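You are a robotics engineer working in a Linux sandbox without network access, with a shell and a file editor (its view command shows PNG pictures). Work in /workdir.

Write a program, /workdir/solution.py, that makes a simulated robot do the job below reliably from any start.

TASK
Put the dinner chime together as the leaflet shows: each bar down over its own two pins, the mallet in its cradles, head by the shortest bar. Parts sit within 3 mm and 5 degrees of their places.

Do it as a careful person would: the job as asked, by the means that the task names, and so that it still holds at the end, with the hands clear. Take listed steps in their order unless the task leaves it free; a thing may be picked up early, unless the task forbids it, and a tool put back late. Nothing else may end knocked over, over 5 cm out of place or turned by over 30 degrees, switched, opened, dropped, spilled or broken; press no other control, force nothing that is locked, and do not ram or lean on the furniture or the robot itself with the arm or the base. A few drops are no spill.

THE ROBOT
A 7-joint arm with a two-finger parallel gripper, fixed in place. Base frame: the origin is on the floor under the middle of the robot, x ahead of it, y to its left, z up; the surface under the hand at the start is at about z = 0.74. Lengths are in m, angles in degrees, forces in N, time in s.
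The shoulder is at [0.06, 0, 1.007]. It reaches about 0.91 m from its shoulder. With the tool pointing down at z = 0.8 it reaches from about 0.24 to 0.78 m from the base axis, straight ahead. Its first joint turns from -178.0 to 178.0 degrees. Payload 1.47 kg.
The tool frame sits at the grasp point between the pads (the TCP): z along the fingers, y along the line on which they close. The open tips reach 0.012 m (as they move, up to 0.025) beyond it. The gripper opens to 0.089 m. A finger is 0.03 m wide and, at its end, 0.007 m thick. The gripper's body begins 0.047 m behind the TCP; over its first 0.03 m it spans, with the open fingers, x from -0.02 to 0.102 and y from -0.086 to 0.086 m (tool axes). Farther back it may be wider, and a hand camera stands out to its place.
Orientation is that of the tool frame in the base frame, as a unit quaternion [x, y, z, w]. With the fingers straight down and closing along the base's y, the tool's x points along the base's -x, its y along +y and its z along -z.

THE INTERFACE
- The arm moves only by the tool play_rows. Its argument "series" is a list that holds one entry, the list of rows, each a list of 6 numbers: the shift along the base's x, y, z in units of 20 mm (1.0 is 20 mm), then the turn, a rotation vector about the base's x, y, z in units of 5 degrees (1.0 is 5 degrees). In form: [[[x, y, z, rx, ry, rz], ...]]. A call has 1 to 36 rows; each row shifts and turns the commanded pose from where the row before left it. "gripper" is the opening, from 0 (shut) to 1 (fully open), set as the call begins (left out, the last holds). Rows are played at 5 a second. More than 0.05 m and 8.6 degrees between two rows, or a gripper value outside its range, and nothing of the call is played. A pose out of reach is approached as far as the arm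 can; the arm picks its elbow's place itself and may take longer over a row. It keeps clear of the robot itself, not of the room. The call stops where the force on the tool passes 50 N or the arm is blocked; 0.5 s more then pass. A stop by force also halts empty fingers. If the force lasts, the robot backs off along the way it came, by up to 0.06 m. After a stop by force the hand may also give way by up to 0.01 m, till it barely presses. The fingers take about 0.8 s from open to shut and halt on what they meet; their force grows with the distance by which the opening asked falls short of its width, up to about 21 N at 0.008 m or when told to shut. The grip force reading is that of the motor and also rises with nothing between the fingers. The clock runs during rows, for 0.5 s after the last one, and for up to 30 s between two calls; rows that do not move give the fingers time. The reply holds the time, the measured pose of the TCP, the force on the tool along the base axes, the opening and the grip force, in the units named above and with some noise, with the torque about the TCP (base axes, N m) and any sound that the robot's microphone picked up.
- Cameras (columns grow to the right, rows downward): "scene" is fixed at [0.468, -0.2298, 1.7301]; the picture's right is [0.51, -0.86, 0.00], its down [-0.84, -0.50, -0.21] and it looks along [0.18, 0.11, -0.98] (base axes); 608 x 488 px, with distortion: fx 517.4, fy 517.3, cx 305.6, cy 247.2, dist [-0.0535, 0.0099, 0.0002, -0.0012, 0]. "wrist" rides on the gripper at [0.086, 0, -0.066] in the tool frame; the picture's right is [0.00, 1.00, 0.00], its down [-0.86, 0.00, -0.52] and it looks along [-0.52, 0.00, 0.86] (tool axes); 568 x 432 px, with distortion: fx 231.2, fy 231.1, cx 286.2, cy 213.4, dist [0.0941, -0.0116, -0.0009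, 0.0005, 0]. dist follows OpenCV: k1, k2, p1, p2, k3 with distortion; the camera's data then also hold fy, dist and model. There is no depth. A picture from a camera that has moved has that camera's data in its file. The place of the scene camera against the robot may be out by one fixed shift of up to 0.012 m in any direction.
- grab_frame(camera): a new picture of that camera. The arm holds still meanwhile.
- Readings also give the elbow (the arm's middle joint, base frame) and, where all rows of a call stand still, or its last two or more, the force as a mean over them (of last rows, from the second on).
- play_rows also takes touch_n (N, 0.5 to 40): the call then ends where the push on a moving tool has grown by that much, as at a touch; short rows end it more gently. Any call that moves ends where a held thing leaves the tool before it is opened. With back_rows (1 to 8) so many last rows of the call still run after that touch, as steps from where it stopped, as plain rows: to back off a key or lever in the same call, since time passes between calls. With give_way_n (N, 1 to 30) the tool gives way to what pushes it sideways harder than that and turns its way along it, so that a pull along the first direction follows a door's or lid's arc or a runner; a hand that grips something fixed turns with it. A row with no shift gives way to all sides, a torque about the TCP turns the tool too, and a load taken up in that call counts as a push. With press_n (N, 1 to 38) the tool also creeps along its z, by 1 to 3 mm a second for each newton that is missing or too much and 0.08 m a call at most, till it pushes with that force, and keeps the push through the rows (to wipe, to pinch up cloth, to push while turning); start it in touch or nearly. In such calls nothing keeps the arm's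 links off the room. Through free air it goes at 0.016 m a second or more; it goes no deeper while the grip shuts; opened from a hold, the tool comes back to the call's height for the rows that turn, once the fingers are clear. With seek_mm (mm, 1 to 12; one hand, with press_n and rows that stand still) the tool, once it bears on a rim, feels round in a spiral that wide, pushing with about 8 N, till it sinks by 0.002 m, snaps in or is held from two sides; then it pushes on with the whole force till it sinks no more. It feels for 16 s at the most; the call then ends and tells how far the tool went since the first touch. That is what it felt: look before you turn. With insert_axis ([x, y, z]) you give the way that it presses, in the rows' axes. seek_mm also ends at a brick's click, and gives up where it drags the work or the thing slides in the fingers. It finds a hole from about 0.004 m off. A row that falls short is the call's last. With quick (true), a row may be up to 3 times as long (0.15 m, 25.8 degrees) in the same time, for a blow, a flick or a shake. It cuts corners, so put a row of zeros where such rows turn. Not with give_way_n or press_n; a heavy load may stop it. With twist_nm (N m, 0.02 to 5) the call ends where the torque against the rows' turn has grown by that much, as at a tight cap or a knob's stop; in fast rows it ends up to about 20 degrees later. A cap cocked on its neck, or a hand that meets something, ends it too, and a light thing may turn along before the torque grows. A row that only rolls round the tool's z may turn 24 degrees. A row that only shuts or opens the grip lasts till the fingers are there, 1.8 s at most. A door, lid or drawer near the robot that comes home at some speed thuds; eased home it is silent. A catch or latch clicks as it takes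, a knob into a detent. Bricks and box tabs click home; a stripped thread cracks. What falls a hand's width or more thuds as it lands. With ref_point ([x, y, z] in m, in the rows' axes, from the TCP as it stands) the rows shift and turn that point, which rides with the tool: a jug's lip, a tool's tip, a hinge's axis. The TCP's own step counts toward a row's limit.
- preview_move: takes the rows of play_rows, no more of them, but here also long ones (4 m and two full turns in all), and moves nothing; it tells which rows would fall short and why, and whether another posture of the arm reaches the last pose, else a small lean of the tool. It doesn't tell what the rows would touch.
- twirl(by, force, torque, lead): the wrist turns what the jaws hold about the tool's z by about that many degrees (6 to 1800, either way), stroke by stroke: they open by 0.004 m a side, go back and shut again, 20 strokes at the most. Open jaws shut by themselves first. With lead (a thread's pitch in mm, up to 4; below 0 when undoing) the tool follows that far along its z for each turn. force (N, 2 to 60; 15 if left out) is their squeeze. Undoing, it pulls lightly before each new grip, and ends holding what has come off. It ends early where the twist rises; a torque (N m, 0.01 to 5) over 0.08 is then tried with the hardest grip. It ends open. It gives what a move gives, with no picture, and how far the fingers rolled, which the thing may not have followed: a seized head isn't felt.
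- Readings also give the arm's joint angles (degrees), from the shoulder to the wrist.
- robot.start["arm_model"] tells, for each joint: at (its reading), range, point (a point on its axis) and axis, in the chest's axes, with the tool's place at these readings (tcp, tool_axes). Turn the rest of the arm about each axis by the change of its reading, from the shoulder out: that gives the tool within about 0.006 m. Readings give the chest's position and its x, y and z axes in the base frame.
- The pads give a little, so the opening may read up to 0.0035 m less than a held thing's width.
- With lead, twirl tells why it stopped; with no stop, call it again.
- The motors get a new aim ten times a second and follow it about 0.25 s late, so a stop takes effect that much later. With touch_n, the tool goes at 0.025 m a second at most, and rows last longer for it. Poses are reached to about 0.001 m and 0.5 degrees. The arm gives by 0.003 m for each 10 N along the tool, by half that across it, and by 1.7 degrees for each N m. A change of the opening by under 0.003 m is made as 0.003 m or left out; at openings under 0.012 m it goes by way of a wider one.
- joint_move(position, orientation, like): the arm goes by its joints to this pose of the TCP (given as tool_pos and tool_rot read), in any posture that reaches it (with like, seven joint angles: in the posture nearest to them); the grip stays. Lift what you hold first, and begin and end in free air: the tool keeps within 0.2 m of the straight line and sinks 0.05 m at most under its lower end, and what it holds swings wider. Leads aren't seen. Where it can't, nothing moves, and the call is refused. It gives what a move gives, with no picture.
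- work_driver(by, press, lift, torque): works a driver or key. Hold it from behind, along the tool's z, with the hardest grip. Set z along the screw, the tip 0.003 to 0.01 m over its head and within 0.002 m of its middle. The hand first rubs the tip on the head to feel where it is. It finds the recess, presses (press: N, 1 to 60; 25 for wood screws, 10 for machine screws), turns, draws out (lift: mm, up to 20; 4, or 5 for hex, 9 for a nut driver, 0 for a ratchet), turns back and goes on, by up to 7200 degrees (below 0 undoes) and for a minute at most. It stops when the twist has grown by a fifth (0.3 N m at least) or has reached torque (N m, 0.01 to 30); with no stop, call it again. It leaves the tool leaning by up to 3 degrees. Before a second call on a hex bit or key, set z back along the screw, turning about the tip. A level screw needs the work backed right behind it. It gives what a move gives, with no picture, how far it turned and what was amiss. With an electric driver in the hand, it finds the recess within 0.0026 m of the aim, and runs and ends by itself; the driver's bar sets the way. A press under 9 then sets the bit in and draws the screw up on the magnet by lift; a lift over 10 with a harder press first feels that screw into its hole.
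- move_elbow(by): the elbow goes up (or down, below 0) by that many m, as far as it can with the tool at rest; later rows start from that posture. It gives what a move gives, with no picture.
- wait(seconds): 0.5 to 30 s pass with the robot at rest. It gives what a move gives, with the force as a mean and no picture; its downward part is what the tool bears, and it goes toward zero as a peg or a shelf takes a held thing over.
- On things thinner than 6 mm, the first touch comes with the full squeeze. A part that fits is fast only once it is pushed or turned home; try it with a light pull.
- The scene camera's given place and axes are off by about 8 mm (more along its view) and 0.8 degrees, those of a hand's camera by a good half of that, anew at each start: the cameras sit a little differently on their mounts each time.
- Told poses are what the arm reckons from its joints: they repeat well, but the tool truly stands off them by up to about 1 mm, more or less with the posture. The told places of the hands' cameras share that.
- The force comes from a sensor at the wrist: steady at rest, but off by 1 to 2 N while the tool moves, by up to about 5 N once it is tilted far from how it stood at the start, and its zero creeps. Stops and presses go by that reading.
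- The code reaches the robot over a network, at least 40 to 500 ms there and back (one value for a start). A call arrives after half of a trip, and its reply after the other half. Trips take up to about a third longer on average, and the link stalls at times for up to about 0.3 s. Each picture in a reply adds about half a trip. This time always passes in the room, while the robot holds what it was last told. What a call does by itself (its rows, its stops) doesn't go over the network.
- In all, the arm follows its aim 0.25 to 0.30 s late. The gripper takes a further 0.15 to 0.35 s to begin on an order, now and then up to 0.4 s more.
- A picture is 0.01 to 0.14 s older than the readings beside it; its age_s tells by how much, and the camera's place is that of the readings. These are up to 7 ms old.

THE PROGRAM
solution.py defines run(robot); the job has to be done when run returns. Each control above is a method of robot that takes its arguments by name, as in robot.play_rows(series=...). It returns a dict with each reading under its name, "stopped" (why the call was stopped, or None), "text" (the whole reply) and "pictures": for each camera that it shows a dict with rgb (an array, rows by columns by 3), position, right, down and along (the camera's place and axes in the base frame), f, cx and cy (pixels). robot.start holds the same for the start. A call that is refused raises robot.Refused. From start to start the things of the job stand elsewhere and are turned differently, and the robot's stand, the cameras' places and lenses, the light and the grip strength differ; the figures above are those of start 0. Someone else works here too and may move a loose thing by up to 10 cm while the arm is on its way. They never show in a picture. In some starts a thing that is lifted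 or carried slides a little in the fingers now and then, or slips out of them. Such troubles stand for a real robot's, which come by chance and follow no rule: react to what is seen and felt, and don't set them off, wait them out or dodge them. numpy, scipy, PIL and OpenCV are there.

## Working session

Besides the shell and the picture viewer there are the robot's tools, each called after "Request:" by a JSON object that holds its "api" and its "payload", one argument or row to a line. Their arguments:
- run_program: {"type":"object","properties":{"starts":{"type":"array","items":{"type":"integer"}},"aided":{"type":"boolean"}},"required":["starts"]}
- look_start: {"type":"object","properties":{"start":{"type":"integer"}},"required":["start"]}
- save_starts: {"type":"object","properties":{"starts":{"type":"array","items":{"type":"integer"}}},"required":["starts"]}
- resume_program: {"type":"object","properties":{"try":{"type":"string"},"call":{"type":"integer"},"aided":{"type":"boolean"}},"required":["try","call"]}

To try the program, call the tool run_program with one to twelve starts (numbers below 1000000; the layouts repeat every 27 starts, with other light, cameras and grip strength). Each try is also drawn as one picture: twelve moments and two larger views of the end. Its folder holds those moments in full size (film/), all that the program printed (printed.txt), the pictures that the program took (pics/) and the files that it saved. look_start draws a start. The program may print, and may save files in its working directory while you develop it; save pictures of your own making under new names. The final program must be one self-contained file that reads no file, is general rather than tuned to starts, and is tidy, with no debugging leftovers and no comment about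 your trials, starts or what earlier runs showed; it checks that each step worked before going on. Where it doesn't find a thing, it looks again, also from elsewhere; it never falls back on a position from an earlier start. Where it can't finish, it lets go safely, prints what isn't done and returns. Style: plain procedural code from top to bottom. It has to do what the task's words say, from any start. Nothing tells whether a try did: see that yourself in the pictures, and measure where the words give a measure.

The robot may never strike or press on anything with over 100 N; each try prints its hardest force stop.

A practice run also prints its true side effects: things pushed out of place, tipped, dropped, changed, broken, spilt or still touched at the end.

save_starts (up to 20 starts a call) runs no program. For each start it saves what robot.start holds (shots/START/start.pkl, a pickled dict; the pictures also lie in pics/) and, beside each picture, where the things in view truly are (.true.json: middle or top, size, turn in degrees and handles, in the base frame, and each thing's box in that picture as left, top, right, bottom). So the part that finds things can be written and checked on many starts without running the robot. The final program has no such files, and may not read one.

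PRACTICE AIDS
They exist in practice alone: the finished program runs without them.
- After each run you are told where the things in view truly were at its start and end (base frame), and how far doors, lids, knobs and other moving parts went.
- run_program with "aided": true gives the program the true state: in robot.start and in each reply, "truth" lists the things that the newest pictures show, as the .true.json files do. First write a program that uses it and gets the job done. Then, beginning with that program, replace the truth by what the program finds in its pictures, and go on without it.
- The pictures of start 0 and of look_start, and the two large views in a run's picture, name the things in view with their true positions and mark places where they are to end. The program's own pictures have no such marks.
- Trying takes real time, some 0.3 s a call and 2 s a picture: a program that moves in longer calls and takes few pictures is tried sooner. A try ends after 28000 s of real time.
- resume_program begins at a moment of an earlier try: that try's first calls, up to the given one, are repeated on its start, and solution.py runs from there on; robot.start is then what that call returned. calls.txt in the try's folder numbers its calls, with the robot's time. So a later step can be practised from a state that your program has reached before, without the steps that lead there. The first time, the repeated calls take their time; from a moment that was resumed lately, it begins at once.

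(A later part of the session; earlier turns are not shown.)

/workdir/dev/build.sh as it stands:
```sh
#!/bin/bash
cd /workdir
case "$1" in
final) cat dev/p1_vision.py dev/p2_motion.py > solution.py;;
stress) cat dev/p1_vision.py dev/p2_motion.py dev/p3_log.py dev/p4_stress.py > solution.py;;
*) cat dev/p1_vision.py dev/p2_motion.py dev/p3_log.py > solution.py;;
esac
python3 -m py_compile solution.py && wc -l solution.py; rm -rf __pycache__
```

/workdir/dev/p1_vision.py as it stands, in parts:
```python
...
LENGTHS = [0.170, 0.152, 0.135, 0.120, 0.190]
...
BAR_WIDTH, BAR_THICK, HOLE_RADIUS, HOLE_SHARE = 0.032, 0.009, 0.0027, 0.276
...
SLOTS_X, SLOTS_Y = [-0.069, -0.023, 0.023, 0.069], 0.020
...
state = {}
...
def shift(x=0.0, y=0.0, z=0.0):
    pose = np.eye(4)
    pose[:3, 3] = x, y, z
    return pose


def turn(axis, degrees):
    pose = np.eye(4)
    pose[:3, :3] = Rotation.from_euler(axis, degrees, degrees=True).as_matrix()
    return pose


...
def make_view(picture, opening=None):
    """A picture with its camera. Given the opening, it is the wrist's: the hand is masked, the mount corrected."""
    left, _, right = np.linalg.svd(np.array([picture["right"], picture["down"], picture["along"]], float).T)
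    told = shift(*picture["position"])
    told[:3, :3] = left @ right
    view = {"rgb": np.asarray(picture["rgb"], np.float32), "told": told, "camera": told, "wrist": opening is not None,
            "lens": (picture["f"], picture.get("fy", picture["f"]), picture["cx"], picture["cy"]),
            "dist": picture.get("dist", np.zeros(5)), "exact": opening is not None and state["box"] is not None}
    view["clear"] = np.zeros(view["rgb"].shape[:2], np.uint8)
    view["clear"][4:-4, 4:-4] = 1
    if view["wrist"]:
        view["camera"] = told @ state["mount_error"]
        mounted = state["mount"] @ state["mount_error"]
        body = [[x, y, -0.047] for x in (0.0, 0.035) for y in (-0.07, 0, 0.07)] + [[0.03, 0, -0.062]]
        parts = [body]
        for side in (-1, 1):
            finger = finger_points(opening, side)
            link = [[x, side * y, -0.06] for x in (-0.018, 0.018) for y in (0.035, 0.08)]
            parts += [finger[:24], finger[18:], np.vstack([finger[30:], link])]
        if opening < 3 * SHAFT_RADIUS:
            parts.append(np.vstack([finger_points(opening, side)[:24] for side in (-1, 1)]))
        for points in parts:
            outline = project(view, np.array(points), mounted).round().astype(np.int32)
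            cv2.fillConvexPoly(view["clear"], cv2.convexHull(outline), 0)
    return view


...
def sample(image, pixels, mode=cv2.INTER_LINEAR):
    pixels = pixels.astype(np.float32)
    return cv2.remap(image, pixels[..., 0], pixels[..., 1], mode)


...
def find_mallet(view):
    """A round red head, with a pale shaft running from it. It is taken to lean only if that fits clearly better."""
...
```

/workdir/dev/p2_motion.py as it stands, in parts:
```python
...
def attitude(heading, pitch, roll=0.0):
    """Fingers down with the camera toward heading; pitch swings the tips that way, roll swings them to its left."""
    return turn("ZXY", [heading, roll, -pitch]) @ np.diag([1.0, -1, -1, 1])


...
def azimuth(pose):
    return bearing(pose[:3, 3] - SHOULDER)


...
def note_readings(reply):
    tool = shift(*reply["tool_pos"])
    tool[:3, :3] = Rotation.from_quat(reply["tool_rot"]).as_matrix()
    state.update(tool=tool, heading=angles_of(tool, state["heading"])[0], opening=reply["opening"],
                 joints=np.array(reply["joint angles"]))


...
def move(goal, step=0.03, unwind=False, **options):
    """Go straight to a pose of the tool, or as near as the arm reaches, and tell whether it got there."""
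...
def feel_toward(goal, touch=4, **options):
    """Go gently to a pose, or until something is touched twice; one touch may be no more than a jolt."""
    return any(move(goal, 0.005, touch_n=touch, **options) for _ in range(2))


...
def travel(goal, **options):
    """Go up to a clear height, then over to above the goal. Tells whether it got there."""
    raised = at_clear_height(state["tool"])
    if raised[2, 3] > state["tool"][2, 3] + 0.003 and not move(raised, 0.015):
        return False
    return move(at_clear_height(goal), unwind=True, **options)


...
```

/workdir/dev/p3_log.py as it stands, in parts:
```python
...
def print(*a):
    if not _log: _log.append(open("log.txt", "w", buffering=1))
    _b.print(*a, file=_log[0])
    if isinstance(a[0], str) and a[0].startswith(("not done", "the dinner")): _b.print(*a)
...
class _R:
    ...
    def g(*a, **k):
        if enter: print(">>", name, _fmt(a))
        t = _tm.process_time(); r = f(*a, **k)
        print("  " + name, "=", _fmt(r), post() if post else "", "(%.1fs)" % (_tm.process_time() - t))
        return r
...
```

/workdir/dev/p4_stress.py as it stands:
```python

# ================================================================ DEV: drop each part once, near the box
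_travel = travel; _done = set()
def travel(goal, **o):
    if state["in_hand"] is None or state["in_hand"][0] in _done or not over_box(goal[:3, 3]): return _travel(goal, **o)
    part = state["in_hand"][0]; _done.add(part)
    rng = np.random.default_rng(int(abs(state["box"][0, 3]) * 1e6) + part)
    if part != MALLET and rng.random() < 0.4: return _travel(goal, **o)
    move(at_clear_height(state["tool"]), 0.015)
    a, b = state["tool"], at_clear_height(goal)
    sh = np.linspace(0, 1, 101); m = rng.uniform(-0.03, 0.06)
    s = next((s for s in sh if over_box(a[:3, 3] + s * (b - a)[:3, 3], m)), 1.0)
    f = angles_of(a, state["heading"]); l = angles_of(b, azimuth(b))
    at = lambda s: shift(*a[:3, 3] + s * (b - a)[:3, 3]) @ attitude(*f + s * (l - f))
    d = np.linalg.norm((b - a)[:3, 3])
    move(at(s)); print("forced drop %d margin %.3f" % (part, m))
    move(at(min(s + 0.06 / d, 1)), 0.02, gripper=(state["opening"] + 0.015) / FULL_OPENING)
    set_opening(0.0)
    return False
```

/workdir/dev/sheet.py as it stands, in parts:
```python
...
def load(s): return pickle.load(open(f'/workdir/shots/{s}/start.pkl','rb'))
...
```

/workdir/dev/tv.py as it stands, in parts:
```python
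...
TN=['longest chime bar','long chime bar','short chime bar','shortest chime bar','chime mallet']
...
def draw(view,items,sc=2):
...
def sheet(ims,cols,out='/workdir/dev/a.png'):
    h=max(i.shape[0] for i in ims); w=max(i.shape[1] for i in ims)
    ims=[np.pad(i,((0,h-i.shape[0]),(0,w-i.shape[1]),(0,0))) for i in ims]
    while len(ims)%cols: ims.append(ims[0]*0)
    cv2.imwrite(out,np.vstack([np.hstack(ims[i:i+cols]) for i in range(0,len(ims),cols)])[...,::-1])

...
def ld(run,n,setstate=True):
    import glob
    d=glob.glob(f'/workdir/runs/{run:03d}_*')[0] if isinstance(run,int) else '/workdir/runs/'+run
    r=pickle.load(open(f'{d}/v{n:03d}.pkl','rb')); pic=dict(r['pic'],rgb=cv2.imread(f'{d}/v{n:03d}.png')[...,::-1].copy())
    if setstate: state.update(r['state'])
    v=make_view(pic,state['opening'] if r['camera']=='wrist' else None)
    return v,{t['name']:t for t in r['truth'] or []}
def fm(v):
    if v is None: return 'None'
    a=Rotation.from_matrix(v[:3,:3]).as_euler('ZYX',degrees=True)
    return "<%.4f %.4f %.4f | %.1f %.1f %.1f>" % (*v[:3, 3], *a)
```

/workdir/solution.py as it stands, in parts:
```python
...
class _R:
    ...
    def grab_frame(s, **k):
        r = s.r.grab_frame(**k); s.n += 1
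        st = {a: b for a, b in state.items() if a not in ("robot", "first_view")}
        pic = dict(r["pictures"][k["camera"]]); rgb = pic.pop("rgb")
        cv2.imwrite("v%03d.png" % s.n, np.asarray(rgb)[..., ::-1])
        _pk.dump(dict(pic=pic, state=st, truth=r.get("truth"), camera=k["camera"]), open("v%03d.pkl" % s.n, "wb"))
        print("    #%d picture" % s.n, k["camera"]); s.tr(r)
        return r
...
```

View /workdir/start0/pics/000_scene.png

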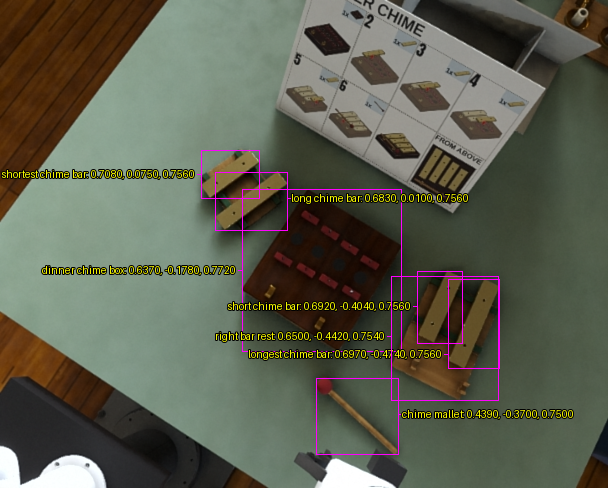

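View /workdir/runs/013_start28/film.png

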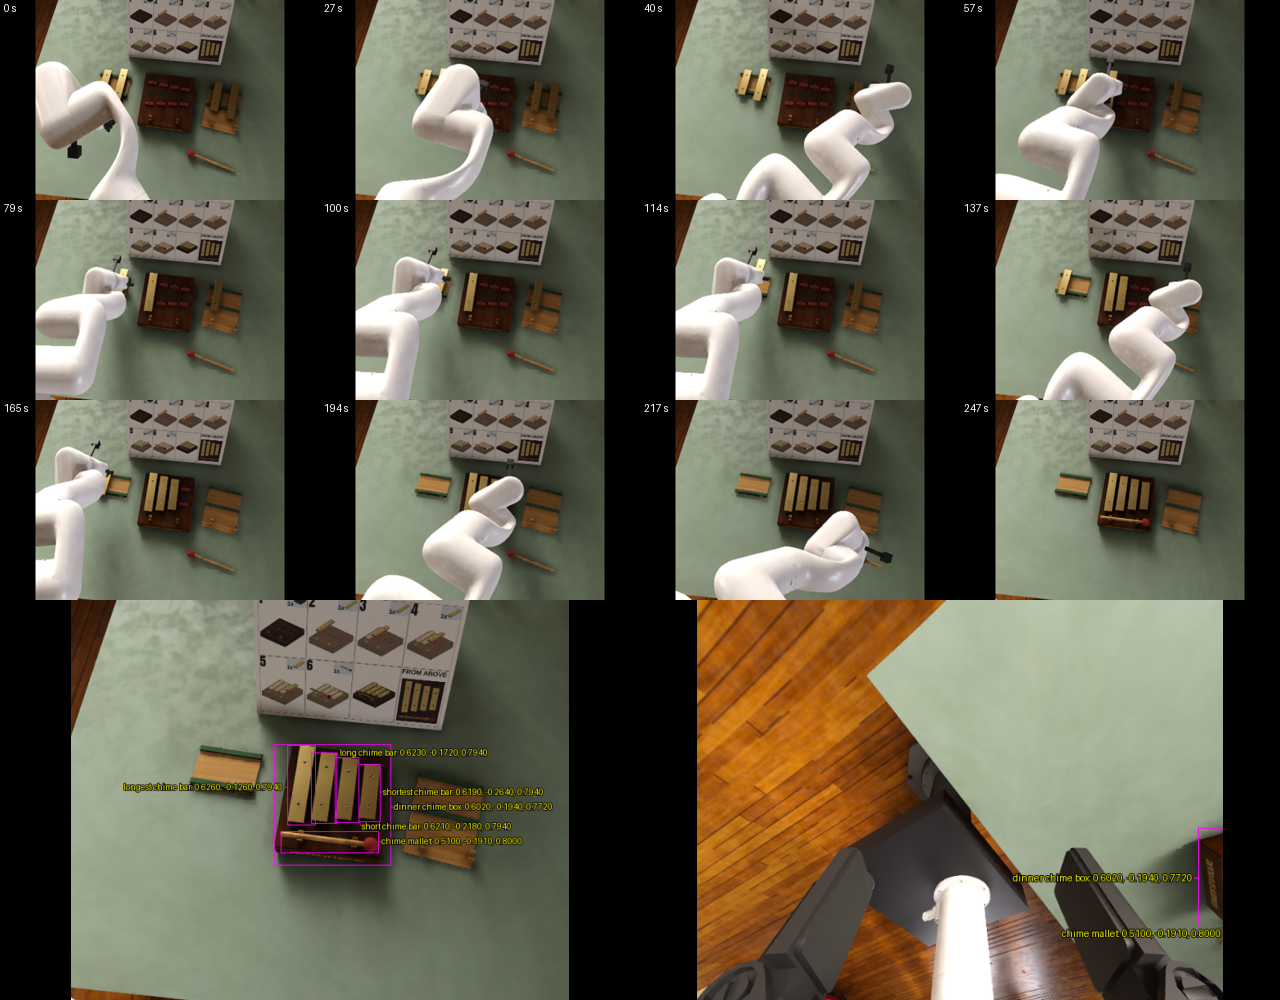

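```bash
cd /workdir; ls runs/003_start0 runs/003_start0/pics runs/004_start0/pics | head -80; grep -l -i leaf dev/*.py; ls
```

```text
runs/003_start0:
b1.pkl
b2.pkl
b3.pkl
b4.pkl
b5.pkl
b6.pkl
calls.txt
film
film.png
leaf.pkl
leaf2.pkl
leaf3.pkl
m1.pkl
m2.pkl
pics
printed.txt
r0.pkl
r1.pkl
r2.pkl
sc.pkl
solution.py

runs/003_start0/pics:
000_scene.json
000_scene.png
000_wrist.json
000_wrist.png
002_wrist.json
002_wrist.png
004_wrist.json
004_wrist.png
007_wrist.json
007_wrist.png
009_wrist.json
009_wrist.png
011_wrist.json
011_wrist.png
014_wrist.json
014_wrist.png
016_wrist.json
016_wrist.png
020_wrist.json
020_wrist.png
022_wrist.json
022_wrist.png
026_wrist.json
026_wrist.png
028_wrist.json
028_wrist.png
031_wrist.json
031_wrist.png
033_wrist.json
033_wrist.png
036_wrist.json
036_wrist.png
037_scene.json
037_scene.png

runs/004_start0/pics:
000_scene.json
000_scene.png
000_wrist.json
000_wrist.png
002_wrist.json
002_wrist.png
005_wrist.json
005_wrist.png
007_wrist.json
007_wrist.png
010_wrist.json
010_wrist.png
012_wrist.json
012_wrist.png
015_wrist.json
015_wrist.png
017_wrist.json
017_wrist.png
020_wrist.json
020_wrist.png
dev/t1.py
dev/t3.py
dev
pics
runs
shots
solution.py
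start0
```

```bash
cd /workdir; cat > dev/t18.py <<'E'
import pickle,cv2,numpy as np
ims=[]
for n in ('leaf','leaf2','leaf3'):
    r=pickle.load(open(f'/workdir/runs/003_start0/{n}.pkl','rb')); k=list(r['pictures'])[-1]
    ims.append(np.asarray(r['pictures'][k]['rgb'])[...,::-1])
cv2.imwrite('/workdir/dev/a.png',np.hstack(ims))
E
python3 dev/t18.py
```

```text
(no output)
```

View /workdir/dev/a.png

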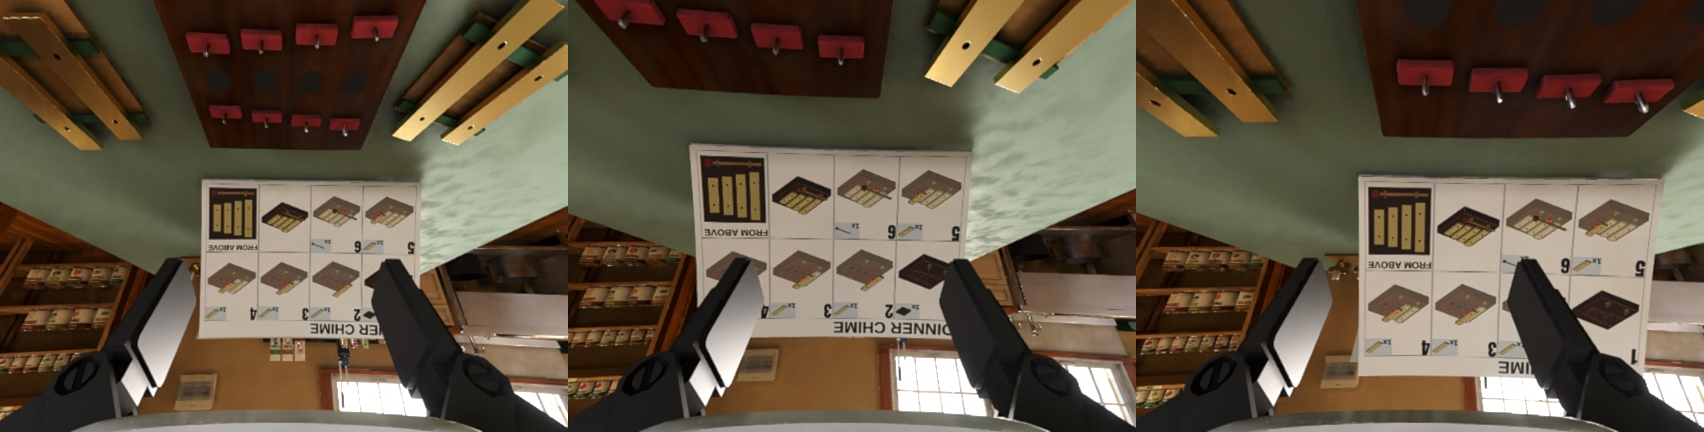

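```bash
cd /workdir; ls runs/004_start0 runs/005_start23; tail -40 runs/004_start0/solution.py; python3 - <<'E'
import glob,cv2,numpy as np
fs=sorted(glob.glob('/workdir/runs/004_start0/pics/*wrist.png'))[:12]
ims=[cv2.resize(cv2.imread(f),None,fx=.6,fy=.6) for f in fs]
while len(ims)%4: ims.append(ims[0]*0)
cv2.imwrite('/workdir/dev/a.png',np.vstack([np.hstack(ims[i:i+4]) for i in range(0,len(ims),4)]))
E
```

```text
runs/004_start0:
after.pkl
cal0.pkl
cal1.pkl
cal2.pkl
cal3.pkl
cal4.pkl
cal5.pkl
cal6.pkl
calls.txt
down1.pkl
down11.pkl
down3.pkl
down5.pkl
down7.pkl
down9.pkl
film
film.png
held0.pkl
held1.pkl
held2.pkl
over0.pkl
over1.pkl
pics
pre0.pkl
pre1.pkl
pre2.pkl
printed.txt
rel.pkl
solution.py

runs/005_start23:
calls.txt
cl0.pkl
cl36.pkl
cl42.pkl
cl50.pkl
cl60.pkl
film
film.png
held1.pkl
held2.pkl
held3.pkl
held4.pkl
held5.pkl
held6.pkl
look0.pkl
look1.pkl
m0.pkl
m1.pkl
m2.pkl
m3.pkl
m4.pkl
m5.pkl
m6.pkl
m7.pkl
m8.pkl
m9.pkl
pics
pre1.pkl
pre2.pkl
printed.txt
re0.pkl
re1.pkl
re2.pkl
re3.pkl
rel.pkl
rel2.pkl
solution.py
def grip(w,n=6):
    r=A.r.play_rows(series=[[[0.]*6]*n],gripper=float(np.clip(w/0.0887,0,1))); A.last=r; rep('grip %.3f'%w,r); return r
def snap(name,cam='wrist'):
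    r=A.r.grab_frame(camera=cam)
    pickle.dump(r,open(name+'.pkl','wb'))
    if 'truth' in r: print('   ',[(t['name'],t['centre'],t['yaw'],t['tilt']) for t in r['truth']])
    return r
def truth(r,n):
    return [t for t in r['truth'] if t['name']==n][0]
def run(robot):
    init(robot)
    T={t['name']:t for t in robot.start['truth']}
    b=T['dinner chime box']; bc=np.array(b['centre']); ya=np.radians(b['yaw']); u=np.array([np.cos(ya),np.sin(ya),0]); v=np.array([-u[1],u[0],0])
    az=np.degrees(np.arctan2(bc[1],bc[0]-0.06))
    for k,(h,pt,z) in enumerate([(az-100,10,0.89),(az-60,25,0.87),(az,25,0.92),(az,25,0.85),(az,0,0.87),(az+60,25,0.87),(az+100,10,0.89)]):
        M=att(h,pt).as_matrix(); look=M@np.array([-0.5167,0,0.8561]); cam=M@np.array([0.0865,0,-0.0666])
        tgt=np.array([bc[0],bc[1],0.785]); c=tgt-look*((z+cam[2]-0.785)/-look[2])
        go(c-cam,[h,pt]); snap('cal%d'%k)
    t=T['long chime bar']; c=np.array(t['centre']); h=t['yaw']+90; pt=25
    M=att(h,pt).as_matrix(); e=att(h).as_matrix()[:,0]
    tcp=np.r_[c[:2],0.7495]-0.007*e+0.015*M[:,0]-0.0245*M[:,2]
    go(tcp+[0,0,0.12],[h,pt],gripper=0.62); snap('pre0')
    go(tcp+[0,0,0.04]); snap('pre1')
    go(tcp,step=0.01,touch_n=4); snap('pre2')
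    grip(0.0); snap('held0')
    go(tcp+[0,0,0.01],step=0.005,still=4); snap('held1')
    go(tcp+[0,0,0.10],step=0.02,still=4); snap('held2')
    sl=bc+u*-0.023+v*0.02; h2=b['yaw']+90; M=att(h2,pt).as_matrix(); e=att(h2).as_matrix()[:,0]
    tcp2=np.r_[sl[:2],0.7495+0.033]-0.007*e+0.015*M[:,0]-0.0245*M[:,2]
    go(tcp2+[0,0,0.07],[h2,pt],still=4); snap('over0')
    go(tcp2+[0,0,0.028],still=4); snap('over1')
    for d in ([0.0005,0,0],[0.0005,0,0],[-0.0005,0,0],[-0.0005,0,0],[0,0.0005,0],[0,0.0005,0],[0,-0.0005,0],[0,-0.0005,0]):
        go(A.p+d)
    go(a=A.a+[0.3,0,0]); go(a=A.a+[0.3,0,0]); go(a=A.a+[-0.3,0,0]); go(a=A.a+[-0.3,0,0])
    for i in range(14):
        r=go(A.p-[0,0,0.002],step=0.001,still=3)
        if i%2: snap('down%d'%i)
        if abs(r['mean force'][2])>8: break
    grip(0.041); snap('rel')
    go(A.p+[0,0,0.05]); snap('after')
```

View /workdir/dev/a.png

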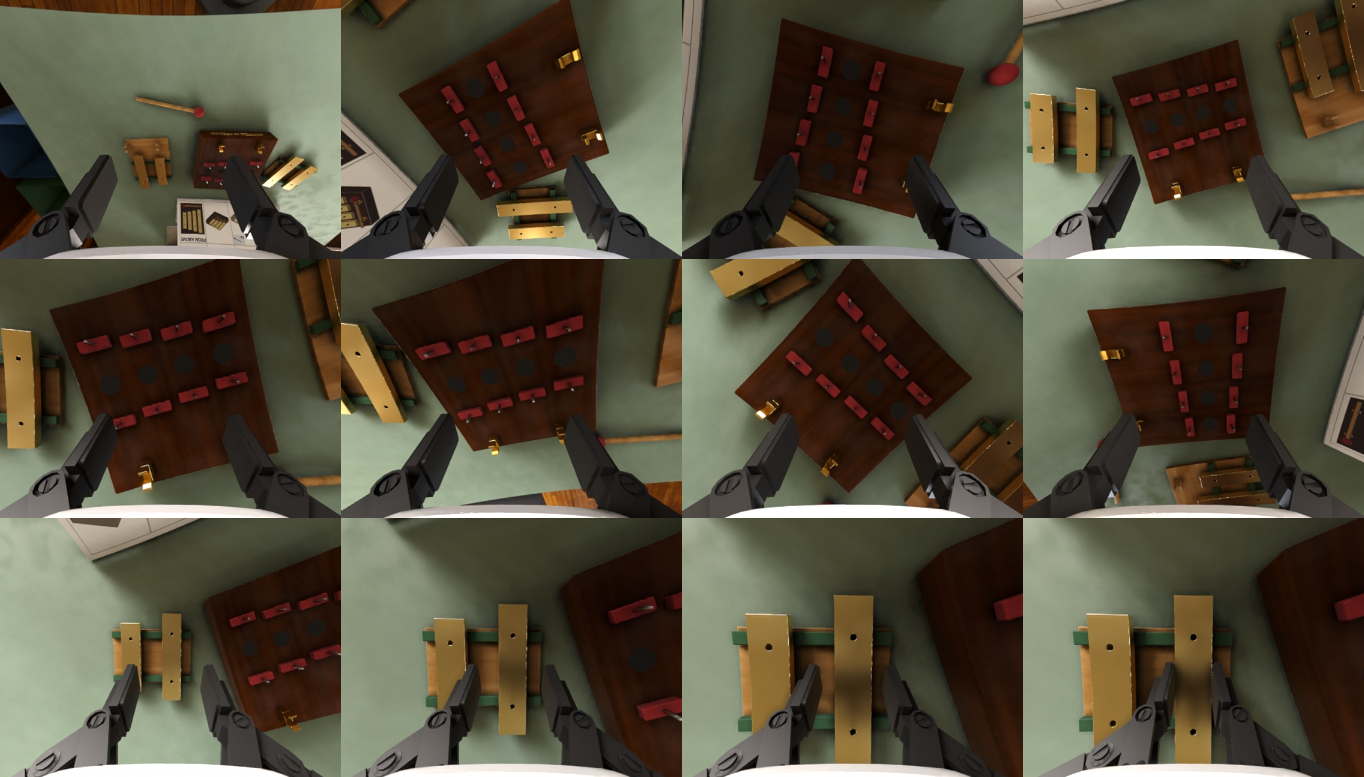

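```bash
cd /workdir; python3 - <<'E'
import json,glob
for s in range(27):
    T={}
    for f in glob.glob(f'shots/{s}/pics/*.true.json'):
        d=json.load(open(f)); d=d if isinstance(d,list) else d.get('things',d)
        for t in d: T[t['name']]=t
    if 'leaflet' in T: print(s,T['leaflet'],T.get('dinner chime box',{}).get('centre'))
E
```

```text
10 {'name': 'leaflet', 'centre': [0.876, -0.307, 0.873], 'size': [0.42, 0.193, 0.265], 'yaw': -102.0, 'tilt': 0, 'foot_top_z': [0.74, 1.005], 'box': [335, -6, 619, 238]} [0.587, -0.182, 0.772]
```

```bash
cd /workdir; cat dev/p1_vision.py dev/p2_motion.py > solution.py; cat >> solution.py <<'E'

import pickle
def run(robot):
    start = robot.start
    state.update(robot=robot, table=0.74, box=None, seated=set(), last_seen={}, nearby={}, home={}, in_hand=None,
                 mount_error=np.eye(4), heading=azimuth(shift(*start["tool_pos"])) - start["joint angles"][6])
    note_readings(start)
    panel = shift(0.7675, -0.4424, 0.79) @ turn("z", -12)
    for k, (back, side, up, pitch) in enumerate([(0.12, 0, 0.04, 60), (0.09, 0, 0.015, 60), (0.065, 0, 0.0, 60), (0.065, 0.012, 0.0, 55), (0.055, -0.01, -0.005, 50), (0.045, 0, -0.005, 50)]):
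        goal = panel @ shift(-back, side, up) @ attitude(0, pitch)
        if k == 0: travel(shift(z=0.05) @ goal)
        ok = feel_toward(goal, 3)
        r = robot.grab_frame(camera="wrist"); pickle.dump(r, open("leaf%d.pkl" % k, "wb"))
        print(k, ok, r["tool_pos"])
        if not ok: break
    move(panel @ shift(-0.15, 0, 0.1) @ attitude(0, 50))
E
```

```text
(no output)
```

Request:
{"api": "run_program", "payload": {
  "starts": [10],
  "aided": true
}}

```text
start 10: the program crashed; ended at 11 s after 3 calls; force stops 0; side effects: none; picture: runs/014_start10/film.png
truly, at the start (base frame, m): dinner chime box middle [0.587, -0.182, 0.772], turned -94.0 degrees; longest chime bar middle [0.608, -0.453, 0.756], turned -66.0 degrees; long chime bar middle [0.649, 0.043, 0.756], turned -58.0 degrees; short chime bar middle [0.58, -0.389, 0.756], turned -67.0 degrees; shortest chime bar middle [0.613, 0.103, 0.756], turned -58.0 degrees; chime mallet middle [0.493, -0.486, 0.763], turned -67.0 degrees; right bar rest middle [0.553, -0.439, 0.754], turned -66.0 degrees; leaflet middle [0.876, -0.307, 0.873], turned -102.0 degrees
truly, at the end (base frame, m): dinner chime box middle [0.587, -0.182, 0.772], turned -94.0 degrees; longest chime bar middle [0.608, -0.453, 0.756], turned -66.0 degrees; long chime bar middle [0.649, 0.043, 0.756], turned -58.0 degrees; short chime bar middle [0.58, -0.389, 0.756], turned -67.0 degrees; shortest chime bar middle [0.613, 0.103, 0.756], turned -58.0 degrees; chime mallet middle [0.493, -0.486, 0.763], turned -67.0 degrees; right bar rest middle [0.553, -0.439, 0.754], turned -66.0 degrees; leaflet middle [0.876, -0.307, 0.873], turned -102.0 degrees
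Traceback (most recent call last):
  File "solution.py", line 1126, in run
    print(k, ok, r["tool_pos"])
                 ~^^^^^^^^^^^^
KeyError: 'tool_pos'
```

```bash
cd /workdir; sed -i 's/print(k, ok, r\["tool_pos"\])/print(k, ok, state["tool"][:3, 3])/' solution.py; tail -5 solution.py
```

```text
        ok = feel_toward(goal, 3)
        r = robot.grab_frame(camera="wrist"); pickle.dump(r, open("leaf%d.pkl" % k, "wb"))
        print(k, ok, state["tool"][:3, 3])
        if not ok: break
    move(panel @ shift(-0.15, 0, 0.1) @ attitude(0, 50))
```

Request:
{"api": "run_program", "payload": {
  "starts": [10],
  "aided": true
}}

```text
start 10: the program ran to its end; ended at 25 s after 13 calls; force stops 0; side effects: none; picture: runs/015_start10/film.png
truly, at the start (base frame, m): dinner chime box middle [0.587, -0.182, 0.772], turned -94.0 degrees; longest chime bar middle [0.608, -0.453, 0.756], turned -66.0 degrees; long chime bar middle [0.649, 0.043, 0.756], turned -58.0 degrees; short chime bar middle [0.58, -0.389, 0.756], turned -67.0 degrees; shortest chime bar middle [0.613, 0.103, 0.756], turned -58.0 degrees; chime mallet middle [0.493, -0.486, 0.763], turned -67.0 degrees; right bar rest middle [0.553, -0.439, 0.754], turned -66.0 degrees; leaflet middle [0.876, -0.307, 0.873], turned -102.0 degrees
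truly, at the end (base frame, m): dinner chime box middle [0.587, -0.182, 0.772], turned -94.0 degrees; longest chime bar middle [0.608, -0.453, 0.756], turned -66.0 degrees; long chime bar middle [0.649, 0.043, 0.756], turned -58.0 degrees; short chime bar middle [0.58, -0.389, 0.756], turned -67.0 degrees; shortest chime bar middle [0.613, 0.103, 0.756], turned -58.0 degrees; chime mallet middle [0.493, -0.486, 0.763], turned -67.0 degrees; right bar rest middle [0.553, -0.439, 0.754], turned -66.0 degrees; leaflet middle [0.876, -0.307, 0.873], turned -102.0 degrees
0 True [ 0.6506 -0.4172  0.8305]
1 True [ 0.6789 -0.4233  0.8049]
2 True [ 0.7039 -0.4292  0.7904]
3 True [ 0.7066 -0.4172  0.7892]
4 False [ 0.7086 -0.4257  0.7871]
```

```bash
cd /workdir; dev/build.sh; cat > dev/t18.py <<'E'
import pickle,cv2,numpy as np
ims=[]
for n in range(1,5):
    r=pickle.load(open(f'/workdir/runs/015_start10/leaf{n}.pkl','rb')); k=list(r['pictures'])[-1]
    ims.append(np.asarray(r['pictures'][k]['rgb'])[...,::-1])
cv2.imwrite('/workdir/dev/a.png',np.vstack([np.hstack(ims[:2]),np.hstack(ims[2:])]))
E
python3 dev/t18.py
```

```text
1173 solution.py
```

View /workdir/dev/a.png

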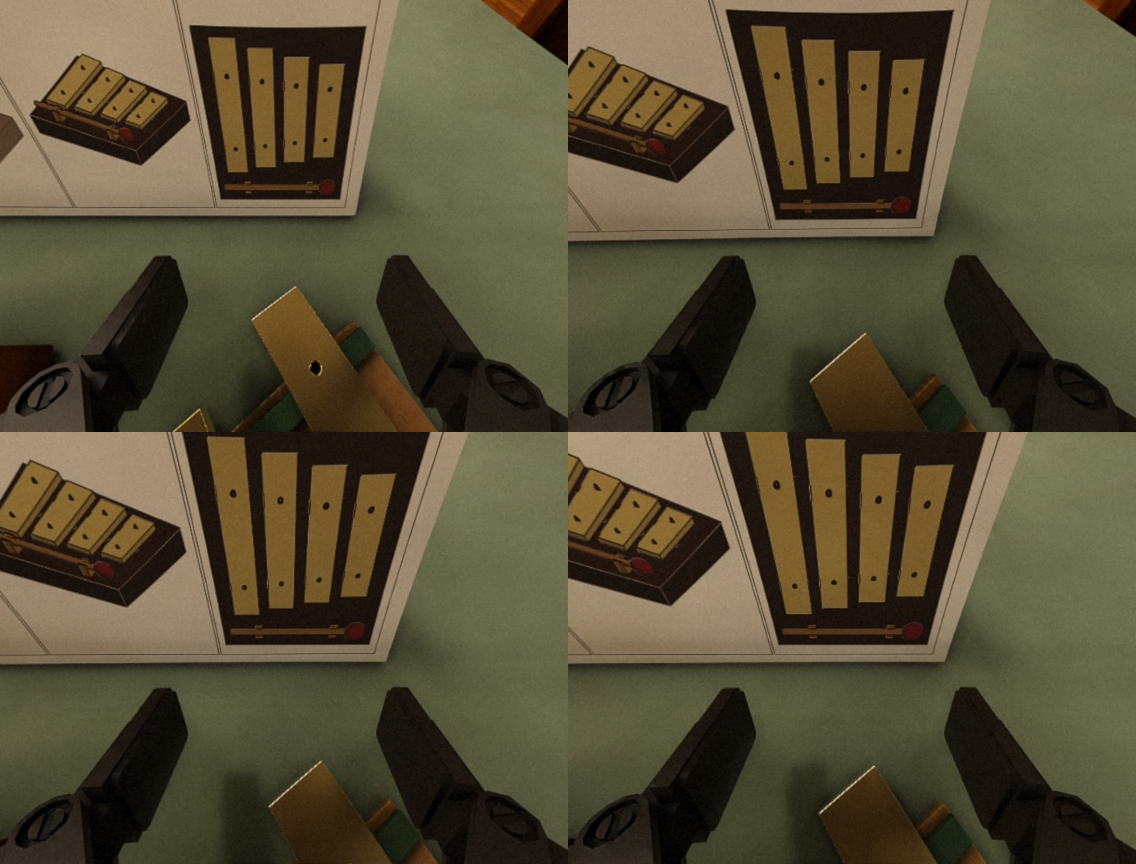

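```bash
cd /workdir; cat > dev/t18.py <<'E'
import pickle,cv2,numpy as np
exec(open('/workdir/dev/p1_vision.py').read())
H0={1:[(227,76),(262,81),(296,86),(330,89),(235,148),(264,146),(293,142),(325,139)],
    2:[(209,75),(253,82),(296,87),(338,91),(224,163),(259,159),(295,155),(331,151)],
    3:[(233,61),(280,68),(326,74),(371,78),(244,156),(282,151),(319,147),(357,144)],
    4:[(208,53),(261,61),(310,67),(359,73),(227,154),(266,150),(306,146),(346,143)]}
W=np.array([(SLOTS_X[b],SLOTS_Y+s*HOLE_SHARE*LENGTHS[b]) for s in (1,-1) for b in range(4)])
outs=[]
for n in H0:
    p=pickle.load(open(f'/workdir/runs/015_start10/leaf{n}.pkl','rb'))['pictures']['wrist']
    rgb=np.asarray(p['rgb'],np.float32); g=cv2.GaussianBlur(rgb[...,0]+rgb[...,1],(0,0),0.6)
    K=np.array([[p['f'],0,p['cx']],[0,p['fy'],p['cy']],[0,0,1]]); D=np.array(p['dist'])
    pts=[]
    for x,y in H0[n]:
        a=g[y-4:y+5,x-4:x+5]; j,i=np.unravel_index(a.argmin(),a.shape); x+=i-4;y+=j-4
        a=g[y-5:y+6,x-4:x+5]; w=np.clip(np.median(a)*.9-a,0,None); yy,xx=np.mgrid[-5:6,-4:5]
        pts.append((x+(w*xx).sum()/w.sum(),y+(w*yy).sum()/w.sum()))
    u=cv2.undistortPoints(np.array(pts)[:,None],K,D)[:,0]
    H,_=cv2.findHomography(W,u); print('resid mm',np.abs(cv2.perspectiveTransform(u[:,None],np.linalg.inv(H))[:,0]-W).max()*1e3)
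    xs=np.arange(-0.115,0.115,0.0002); ys=np.arange(-0.05,-0.125,-0.0002)
    G=np.stack(np.meshgrid(xs,ys),-1).reshape(-1,1,2); q=cv2.perspectiveTransform(G,H)[:,0]
    px=cv2.projectPoints(np.c_[q,np.ones(len(q))],np.zeros(3),np.zeros(3),K,D)[0].reshape(len(ys),len(xs),2)
    o=sample(rgb,px,cv2.INTER_CUBIC); outs.append(o)
    for nm,y0,y1 in (('axis',-0.0935,-0.0905),('cradles',-0.0855,-0.0835)):
        pr=o[(ys>y0)&(ys<y1)].mean(0)[:,0]; d=gaussian_filter1d(pr,4,order=1)
        pk=[i for i in range(1,len(d)-1) if abs(d[i])>abs(d[i-1]) and abs(d[i])>=abs(d[i+1]) and abs(d[i])>0.9]
        print(n,nm,[(round(xs[i]*1e3,1),round(d[i],1)) for i in pk])
o=np.clip(np.mean(outs,0)*1.8,0,255).astype(np.uint8)
for x in (-0.095,0.095,0.0805,-0.055,0.05,-0.1044,0.1044): o[::4,int(round((x+0.115)/0.0002))]=(0,255,255)
o[int(round((0.092-0.05)/0.0002)),::4]=(0,255,255)
cv2.imwrite('/workdir/dev/a.png',o[...,::-1])
E
python3 dev/t18.py | sed 's/np.float64//g; s/np.float32//g'
```

```text
resid mm 0.07599696501252307
1 axis [((-113.0), (3.1)), ((-105.2), (-7.3)), ((-95.6), (2.6)), ((66.0), (-3.2)), ((70.0), (1.2)), ((93.6), (-2.0)), ((104.6), (7.3)), ((113.6), (-1.7))]
1 cradles [((-113.2), (2.6)), ((-105.0), (-8.5)), ((-60.8), (3.0)), ((-57.6), (-0.9)), ((-51.0), (-1.8)), ((43.8), (1.9)), ((53.8), (-1.7)), ((66.8), (1.3)), ((89.6), (-1.1)), ((93.2), (-1.5)), ((104.6), (7.1)), ((113.8), (-2.1))]
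resid mm 0.10856101873554444
2 axis [((-113.6), (3.1)), ((-105.6), (-8.0)), ((-95.8), (3.2)), ((65.8), (-3.2)), ((71.4), (1.0)), ((94.2), (-1.6)), ((104.8), (7.0)), ((114.0), (-1.9))]
2 cradles [((-113.6), (3.8)), ((-105.8), (-7.7)), ((-60.8), (3.6)), ((-50.6), (-2.9)), ((44.0), (2.5)), ((54.2), (-2.6)), ((66.0), (1.6)), ((93.8), (-1.5)), ((104.8), (7.1)), ((113.8), (-1.9))]
resid mm 0.09014173119335431
3 axis [((-113.0), (3.3)), ((-105.4), (-7.9)), ((-95.8), (2.9)), ((65.6), (-2.7)), ((70.0), (1.1)), ((93.2), (-1.7)), ((104.4), (7.4)), ((113.6), (-2.8))]
3 cradles [((-113.0), (3.7)), ((-105.4), (-8.1)), ((-61.2), (3.3)), ((-50.8), (-2.9)), ((44.0), (3.2)), ((54.4), (-2.7)), ((66.0), (1.6)), ((90.4), (-1.6)), ((93.6), (-0.9)), ((104.4), (7.7)), ((113.8), (-3.1))]
resid mm 0.06548651847885709
4 axis [((-113.2), (4.2)), ((-105.4), (-8.8)), ((-95.2), (3.2)), ((65.6), (-2.9)), ((93.4), (-2.1)), ((104.4), (8.3)), ((113.8), (-3.2))]
4 cradles [((-113.2), (3.7)), ((-105.2), (-8.2)), ((-61.0), (2.9)), ((-50.6), (-2.8)), ((43.8), (3.3)), ((54.2), (-2.7)), ((65.6), (1.8)), ((92.8), (-1.6)), ((104.4), (8.0)), ((113.8), (-2.8))]
```

View /workdir/dev/a.png

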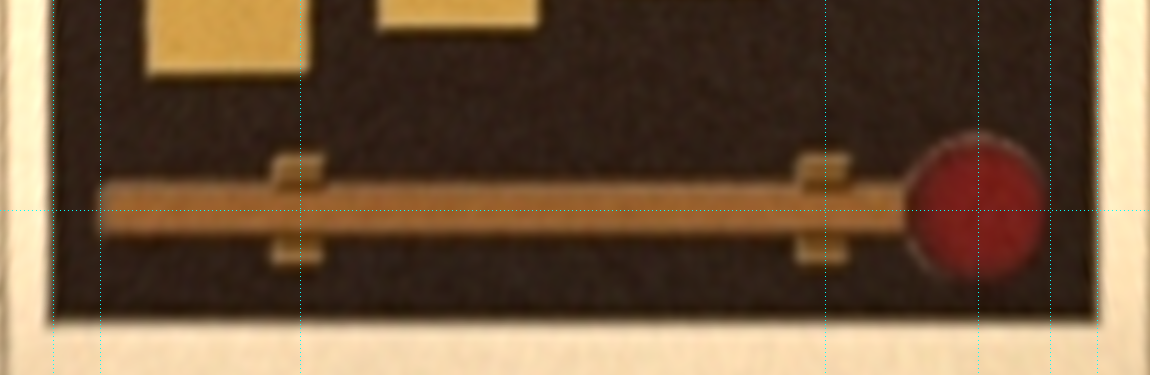

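```bash
cd /workdir; awk '/>> fit_part \(4/{p=1} p' runs/013_start36/log.txt | cut -c1-230 | head -60
```

```text
>> fit_part (4, 0)
    #101 t161 rows16 {'gripper': 1.0} <0.4180 -0.4575 0.8634 | -84.5 24.9 0.1> F [-0.43, -0.53, -0.23] op 0.0888 J [-44, 18, -6, 119, -30, 25, 60] 
    #102 picture wrist
  find_parts = {4:<0.4210 -0.4893 0.7554 | -84.4 -3.2 -0.1>}  (0.6s)
  off_seat = (0.2990, 0.0482)  (0.0s)
>> pick (4, <0.4210 -0.4893 0.7554 | -84.4 -3.2 -0.1>, 0)
  plan_grip = (<0.4195 -0.4727 0.7744 | -84.4 28.2 -0.1>, 0.0264, <0.0057 -0.0000 0.0246 | 0.0 25.0 0.0>)  (0.0s)
    #103 t164 rows6 {'gripper': 0.3} <0.4197 -0.4727 0.8534 | -84.2 28.1 -0.0> F [-0.28, -0.64, -0.17] op 0.0264 J [-42, 21, -9, 118, -36, 21, 65] 
    #104 t166 rows8 {'touch_n': 4.0, 'gripper': 0.3} <0.4195 -0.4730 0.8250 | -84.7 28.1 -0.2> F [-0.35, -0.52, -0.03] op 0.0264 J [-41, 24, -11, 118, -38, 18, 69] 
    #105 picture wrist
  refit = <0.4210 -0.4885 0.7562 | -84.6 -3.5 -0.1>  (0.0s)
  plan_grip = (<0.4195 -0.4718 0.7751 | -84.6 28.5 -0.1>, 0.0264, <0.0057 -0.0000 0.0246 | 0.0 25.0 0.0>)  (0.0s)
    #106 t168 rows6 {'touch_n': 4.0, 'gripper': 0.3} <0.4194 -0.4718 0.8041 | -84.4 28.8 -0.3> F [-0.3, -0.28, 0.11] op 0.0264 J [-38, 27, -14, 118, -41, 15, 73] 
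    #107 picture wrist
  refit = <0.4209 -0.4884 0.7570 | -84.6 -3.5 -0.1>  (0.0s)
    #108 t171 rows8 {'touch_n': 4.0} <0.4193 -0.4724 0.7759 | -84.5 28.4 0.1> F [-0.41, -0.58, 0.24] op 0.0264 J [-37, 31, -16, 118, -42, 11, 75] 
    #109 picture wrist
  refit = <0.4210 -0.4884 0.7577 | -84.6 -3.6 -0.1>  (0.0s)
    #110 t173 rows3 {'gripper': 0.0} <0.4193 -0.4723 0.7759 | -84.5 28.4 0.1> F [-0.36, -0.65, 0.28] op 0.0101 J [-37, 31, -16, 118, -42, 11, 75] 
    #111 t175 rows6 {} <0.4194 -0.4720 0.8010 | -84.5 28.4 0.1> F [-0.47, -0.53, -0.26] op 0.0101 J [-39, 28, -14, 118, -40, 14, 72] 
    #112 picture wrist
      TRUTH chime mallet ([0.421, -0.488, 0.788], -84.0, 5)
  measure_in_hand = True (0.0051, -0.0006, 0.0250) tip 24.1 <0.4216 -0.4882 0.7814 | -84.8 -4.2 -0.1> (0.0s)
  pick = True  (0.2s)
>> set_in (4)
  off_seat = (0.2976, 0.0231)  (0.0s)
    #113 t177 rows7 {} <0.4191 -0.4717 0.8658 | -84.5 28.4 0.1> F [-0.12, -0.3, -0.09] op 0.0101 J [-41, 19, -10, 119, -34, 22, 64] 
    #114 t180 rows12 {} <0.5655 -0.2169 0.8607 | -92.2 24.2 0.4> F [-0.21, -0.23, -0.13] op 0.0101 J [-16, 19, 0, 114, -34, 46, 100] 
    #115 picture wrist
      TRUTH chime mallet ([0.565, -0.232, 0.847], -92.0, 6)
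  measure_in_hand = True (0.0048, -0.0005, 0.0247) tip 23.3 <0.5656 -0.2314 0.8401 | -92.6 -1.0 0.2> (0.5s)
  update_box = True <0.6576 -0.2373 0.7402 | -92.5 0.0 0.0> (0.0s)
  off_seat = (0.0018, 0.0408)  (0.0s)
    #116 t183 rows6 {'touch_n': 4.0} <0.5655 -0.2186 0.8414 | -92.2 23.1 0.0> F [-0.07, -0.29, -0.23] op 0.0101 J [-17, 21, 0, 114, -33, 44, 100] 
    #117 picture wrist
      TRUTH chime mallet ([0.565, -0.233, 0.827], -92.0, 7)
  measure_in_hand = True (0.0045, -0.0005, 0.0245) tip 22.9 <0.5654 -0.2323 0.8207 | -92.8 -0.2 -0.2> (0.0s)
  update_box = True <0.6577 -0.2369 0.7404 | -92.5 0.0 0.0> (0.0s)
  off_seat = (0.0008, 0.0205)  (0.0s)
    #118 t185 rows7 {'touch_n': 3.0} <0.5656 -0.2194 0.8187 | -92.2 23.2 -0.0> F [0.34, -0.41, 0.47] op 0.0101 J [-16, 24, -1, 114, -35, 41, 101] ["stopped in row 7: the force on the tool changed by as much as was asked; the comma
    #119 t187 rows6 {'touch_n': 3.0} <0.5654 -0.2195 0.8189 | -91.7 23.0 0.4> F [-0.41, -0.6, 0.78] op 0.0101 J [-16, 24, -1, 114, -34, 41, 101] 
    #120 picture wrist
      TRUTH chime mallet ([0.565, -0.234, 0.805], -92.0, 7)
  measure_in_hand = True (0.0047, -0.0007, 0.0244) tip 22.4 <0.5658 -0.2333 0.7983 | -92.4 -0.5 0.2> (0.0s)
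  update_box = True <0.6576 -0.2371 0.7401 | -92.6 -0.0 -0.0> (0.0s)
  off_seat = (0.0005, 0.0024)  (0.0s)
  set_in = True  (0.7s)
    #121 t189 rows3 {'gripper': 0.2} <0.5654 -0.2195 0.8180 | -91.7 23.0 0.4> F [-0.4, -0.46, 0.35] op 0.018 J [-16, 24, -1, 114, -35, 40, 101] 
    #122 t191 rows6 {} <0.5657 -0.2192 0.8579 | -91.7 23.0 0.4> F [-0.34, -0.37, -0.02] op 0.018 J [-16, 20, 0, 114, -32, 45, 98] 
    #123 picture wrist
      TRUTH chime mallet ([0.566, -0.234, 0.8], -93.0, 9)
  update_box = True <0.6576 -0.2370 0.7401 | -92.6 0.0 0.0> (0.0s)
  refit = <0.5658 -0.2331 0.8008 | -92.8 -0.2 0.0>  (0.0s)
  off_seat = (0.0004, 0.0009)  (0.0s)
  is_seated = True  (0.0s)
  fit_part = True  (1.6s)
    #124 t194 rows14 {'gripper': 1.0} <0.6294 -0.2259 0.8811 | -21.8 25.0 -0.1> F [-0.94, 0.35, -0.96] op 0.0888 J [-41, 21, 20, 116, -17, 20, 13] 
    #125 picture wrist
  update_box = True <0.6578 -0.2362 0.7401 | -92.6 0.0 -0.0> (0.0s)
  refit = <0.6818 -0.1687 0.7957 | -2.1 0.3 -0.1>  (0.0s)
```

```bash
cd /workdir; cat > dev/t19.py <<'E'
exec(open('/workdir/dev/tv.py').read()); exec(open('/workdir/dev/p2_motion.py').read())
_fit=fit
R=[]
def fit(*a):
    r=_fit(*a); print(fm(a[1]),'->',fm(r[0]),round(r[1],2)); R.append(r); return r
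v,T=ld(sys.argv[1],int(sys.argv[2])); print(T.get(TN[4]))
p=find_mallet(v)
sheet([draw(v,[(R[1][0],mallet_outline)],3)[:,500:1200],draw(v,[(p,mallet_outline)],3)[:,500:1200]],2)
E
python3 dev/t19.py 013_start36 102
```

```text
{'name': 'chime mallet', 'centre': [0.42, -0.488, 0.763], 'size': [0.19, 0.029, 0.029], 'yaw': -84.0, 'tilt': 5, 'foot_top_z': [0.747, 0.779]}
<0.4229 -0.4915 0.7500 | -85.5 -2.9 0.0> -> <0.4225 -0.4908 0.7510 | -85.5 -3.2 -0.0> 0.45
<0.4224 -0.4887 0.7631 | -85.5 0.0 0.0> -> <0.4229 -0.4881 0.7624 | -85.9 0.3 -0.0> 0.64
<0.4224 -0.4886 0.7560 | -85.5 -6.5 -0.0> -> <0.4210 -0.4893 0.7554 | -84.4 -3.2 -0.1> 0.82
<0.4223 -0.4882 0.7619 | -85.5 -2.3 0.0> -> <0.4232 -0.4889 0.7618 | -86.0 1.4 0.0> 0.67
<0.4229 -0.4916 0.7592 | -85.5 3.6 0.0> -> <0.4232 -0.4892 0.7617 | -86.0 1.7 -0.0> 0.67
<0.4229 -0.4925 0.7670 | -85.5 9.2 0.0> -> <0.4229 -0.4898 0.7697 | -85.7 7.3 -0.0> 0.57
<0.4221 -0.4943 0.7752 | -84.8 15.2 0.0> -> <0.4207 -0.4902 0.7689 | -84.1 7.2 0.1> 0.78
<0.4229 -0.4915 0.7500 | -85.5 -2.9 0.0> -> <0.4225 -0.4908 0.7510 | -85.5 -3.2 -0.0> 0.45
<0.4224 -0.4887 0.7631 | -85.5 0.0 0.0> -> <0.4229 -0.4881 0.7624 | -85.9 0.3 -0.0> 0.64
<0.4224 -0.4886 0.7560 | -85.5 -6.5 -0.0> -> <0.4210 -0.4893 0.7554 | -84.4 -3.2 -0.1> 0.82
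<0.4223 -0.4882 0.7619 | -85.5 -2.3 0.0> -> <0.4232 -0.4889 0.7618 | -86.0 1.4 0.0> 0.67
<0.4229 -0.4916 0.7592 | -85.5 3.6 0.0> -> <0.4232 -0.4892 0.7617 | -86.0 1.7 -0.0> 0.67
<0.4229 -0.4925 0.7670 | -85.5 9.2 0.0> -> <0.4229 -0.4898 0.7697 | -85.7 7.3 -0.0> 0.57
<0.4221 -0.4943 0.7752 | -84.8 15.2 0.0> -> <0.4207 -0.4902 0.7689 | -84.1 7.2 0.1> 0.78
<0.4229 -0.4915 0.7500 | -85.5 -2.9 0.0> -> <0.4225 -0.4908 0.7510 | -85.5 -3.2 -0.0> 0.45
<0.4224 -0.4887 0.7631 | -85.5 0.0 0.0> -> <0.4229 -0.4881 0.7624 | -85.9 0.3 -0.0> 0.64
<0.4224 -0.4886 0.7560 | -85.5 -6.5 -0.0> -> <0.4210 -0.4893 0.7554 | -84.4 -3.2 -0.1> 0.82
<0.4223 -0.4882 0.7619 | -85.5 -2.3 0.0> -> <0.4232 -0.4889 0.7618 | -86.0 1.4 0.0> 0.67
<0.4229 -0.4916 0.7592 | -85.5 3.6 0.0> -> <0.4232 -0.4892 0.7617 | -86.0 1.7 -0.0> 0.67
<0.4229 -0.4925 0.7670 | -85.5 9.2 0.0> -> <0.4229 -0.4898 0.7697 | -85.7 7.3 -0.0> 0.57
<0.4221 -0.4943 0.7752 | -84.8 15.2 0.0> -> <0.4207 -0.4902 0.7689 | -84.1 7.2 0.1> 0.78
<0.4229 -0.4915 0.7500 | -85.5 -2.9 0.0> -> <0.4225 -0.4908 0.7510 | -85.5 -3.2 -0.0> 0.45
<0.4224 -0.4887 0.7631 | -85.5 0.0 0.0> -> <0.4229 -0.4881 0.7624 | -85.9 0.3 -0.0> 0.64
<0.4224 -0.4886 0.7560 | -85.5 -6.5 -0.0> -> <0.4210 -0.4893 0.7554 | -84.4 -3.2 -0.1> 0.82
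<0.4223 -0.4882 0.7619 | -85.5 -2.3 0.0> -> <0.4232 -0.4889 0.7618 | -86.0 1.4 0.0> 0.67
<0.4229 -0.4916 0.7592 | -85.5 3.6 0.0> -> <0.4232 -0.4892 0.7617 | -86.0 1.7 -0.0> 0.67
<0.4229 -0.4925 0.7670 | -85.5 9.2 0.0> -> <0.4229 -0.4898 0.7697 | -85.7 7.3 -0.0> 0.57
<0.4221 -0.4943 0.7752 | -84.8 15.2 0.0> -> <0.4207 -0.4902 0.7689 | -84.1 7.2 0.1> 0.78
```

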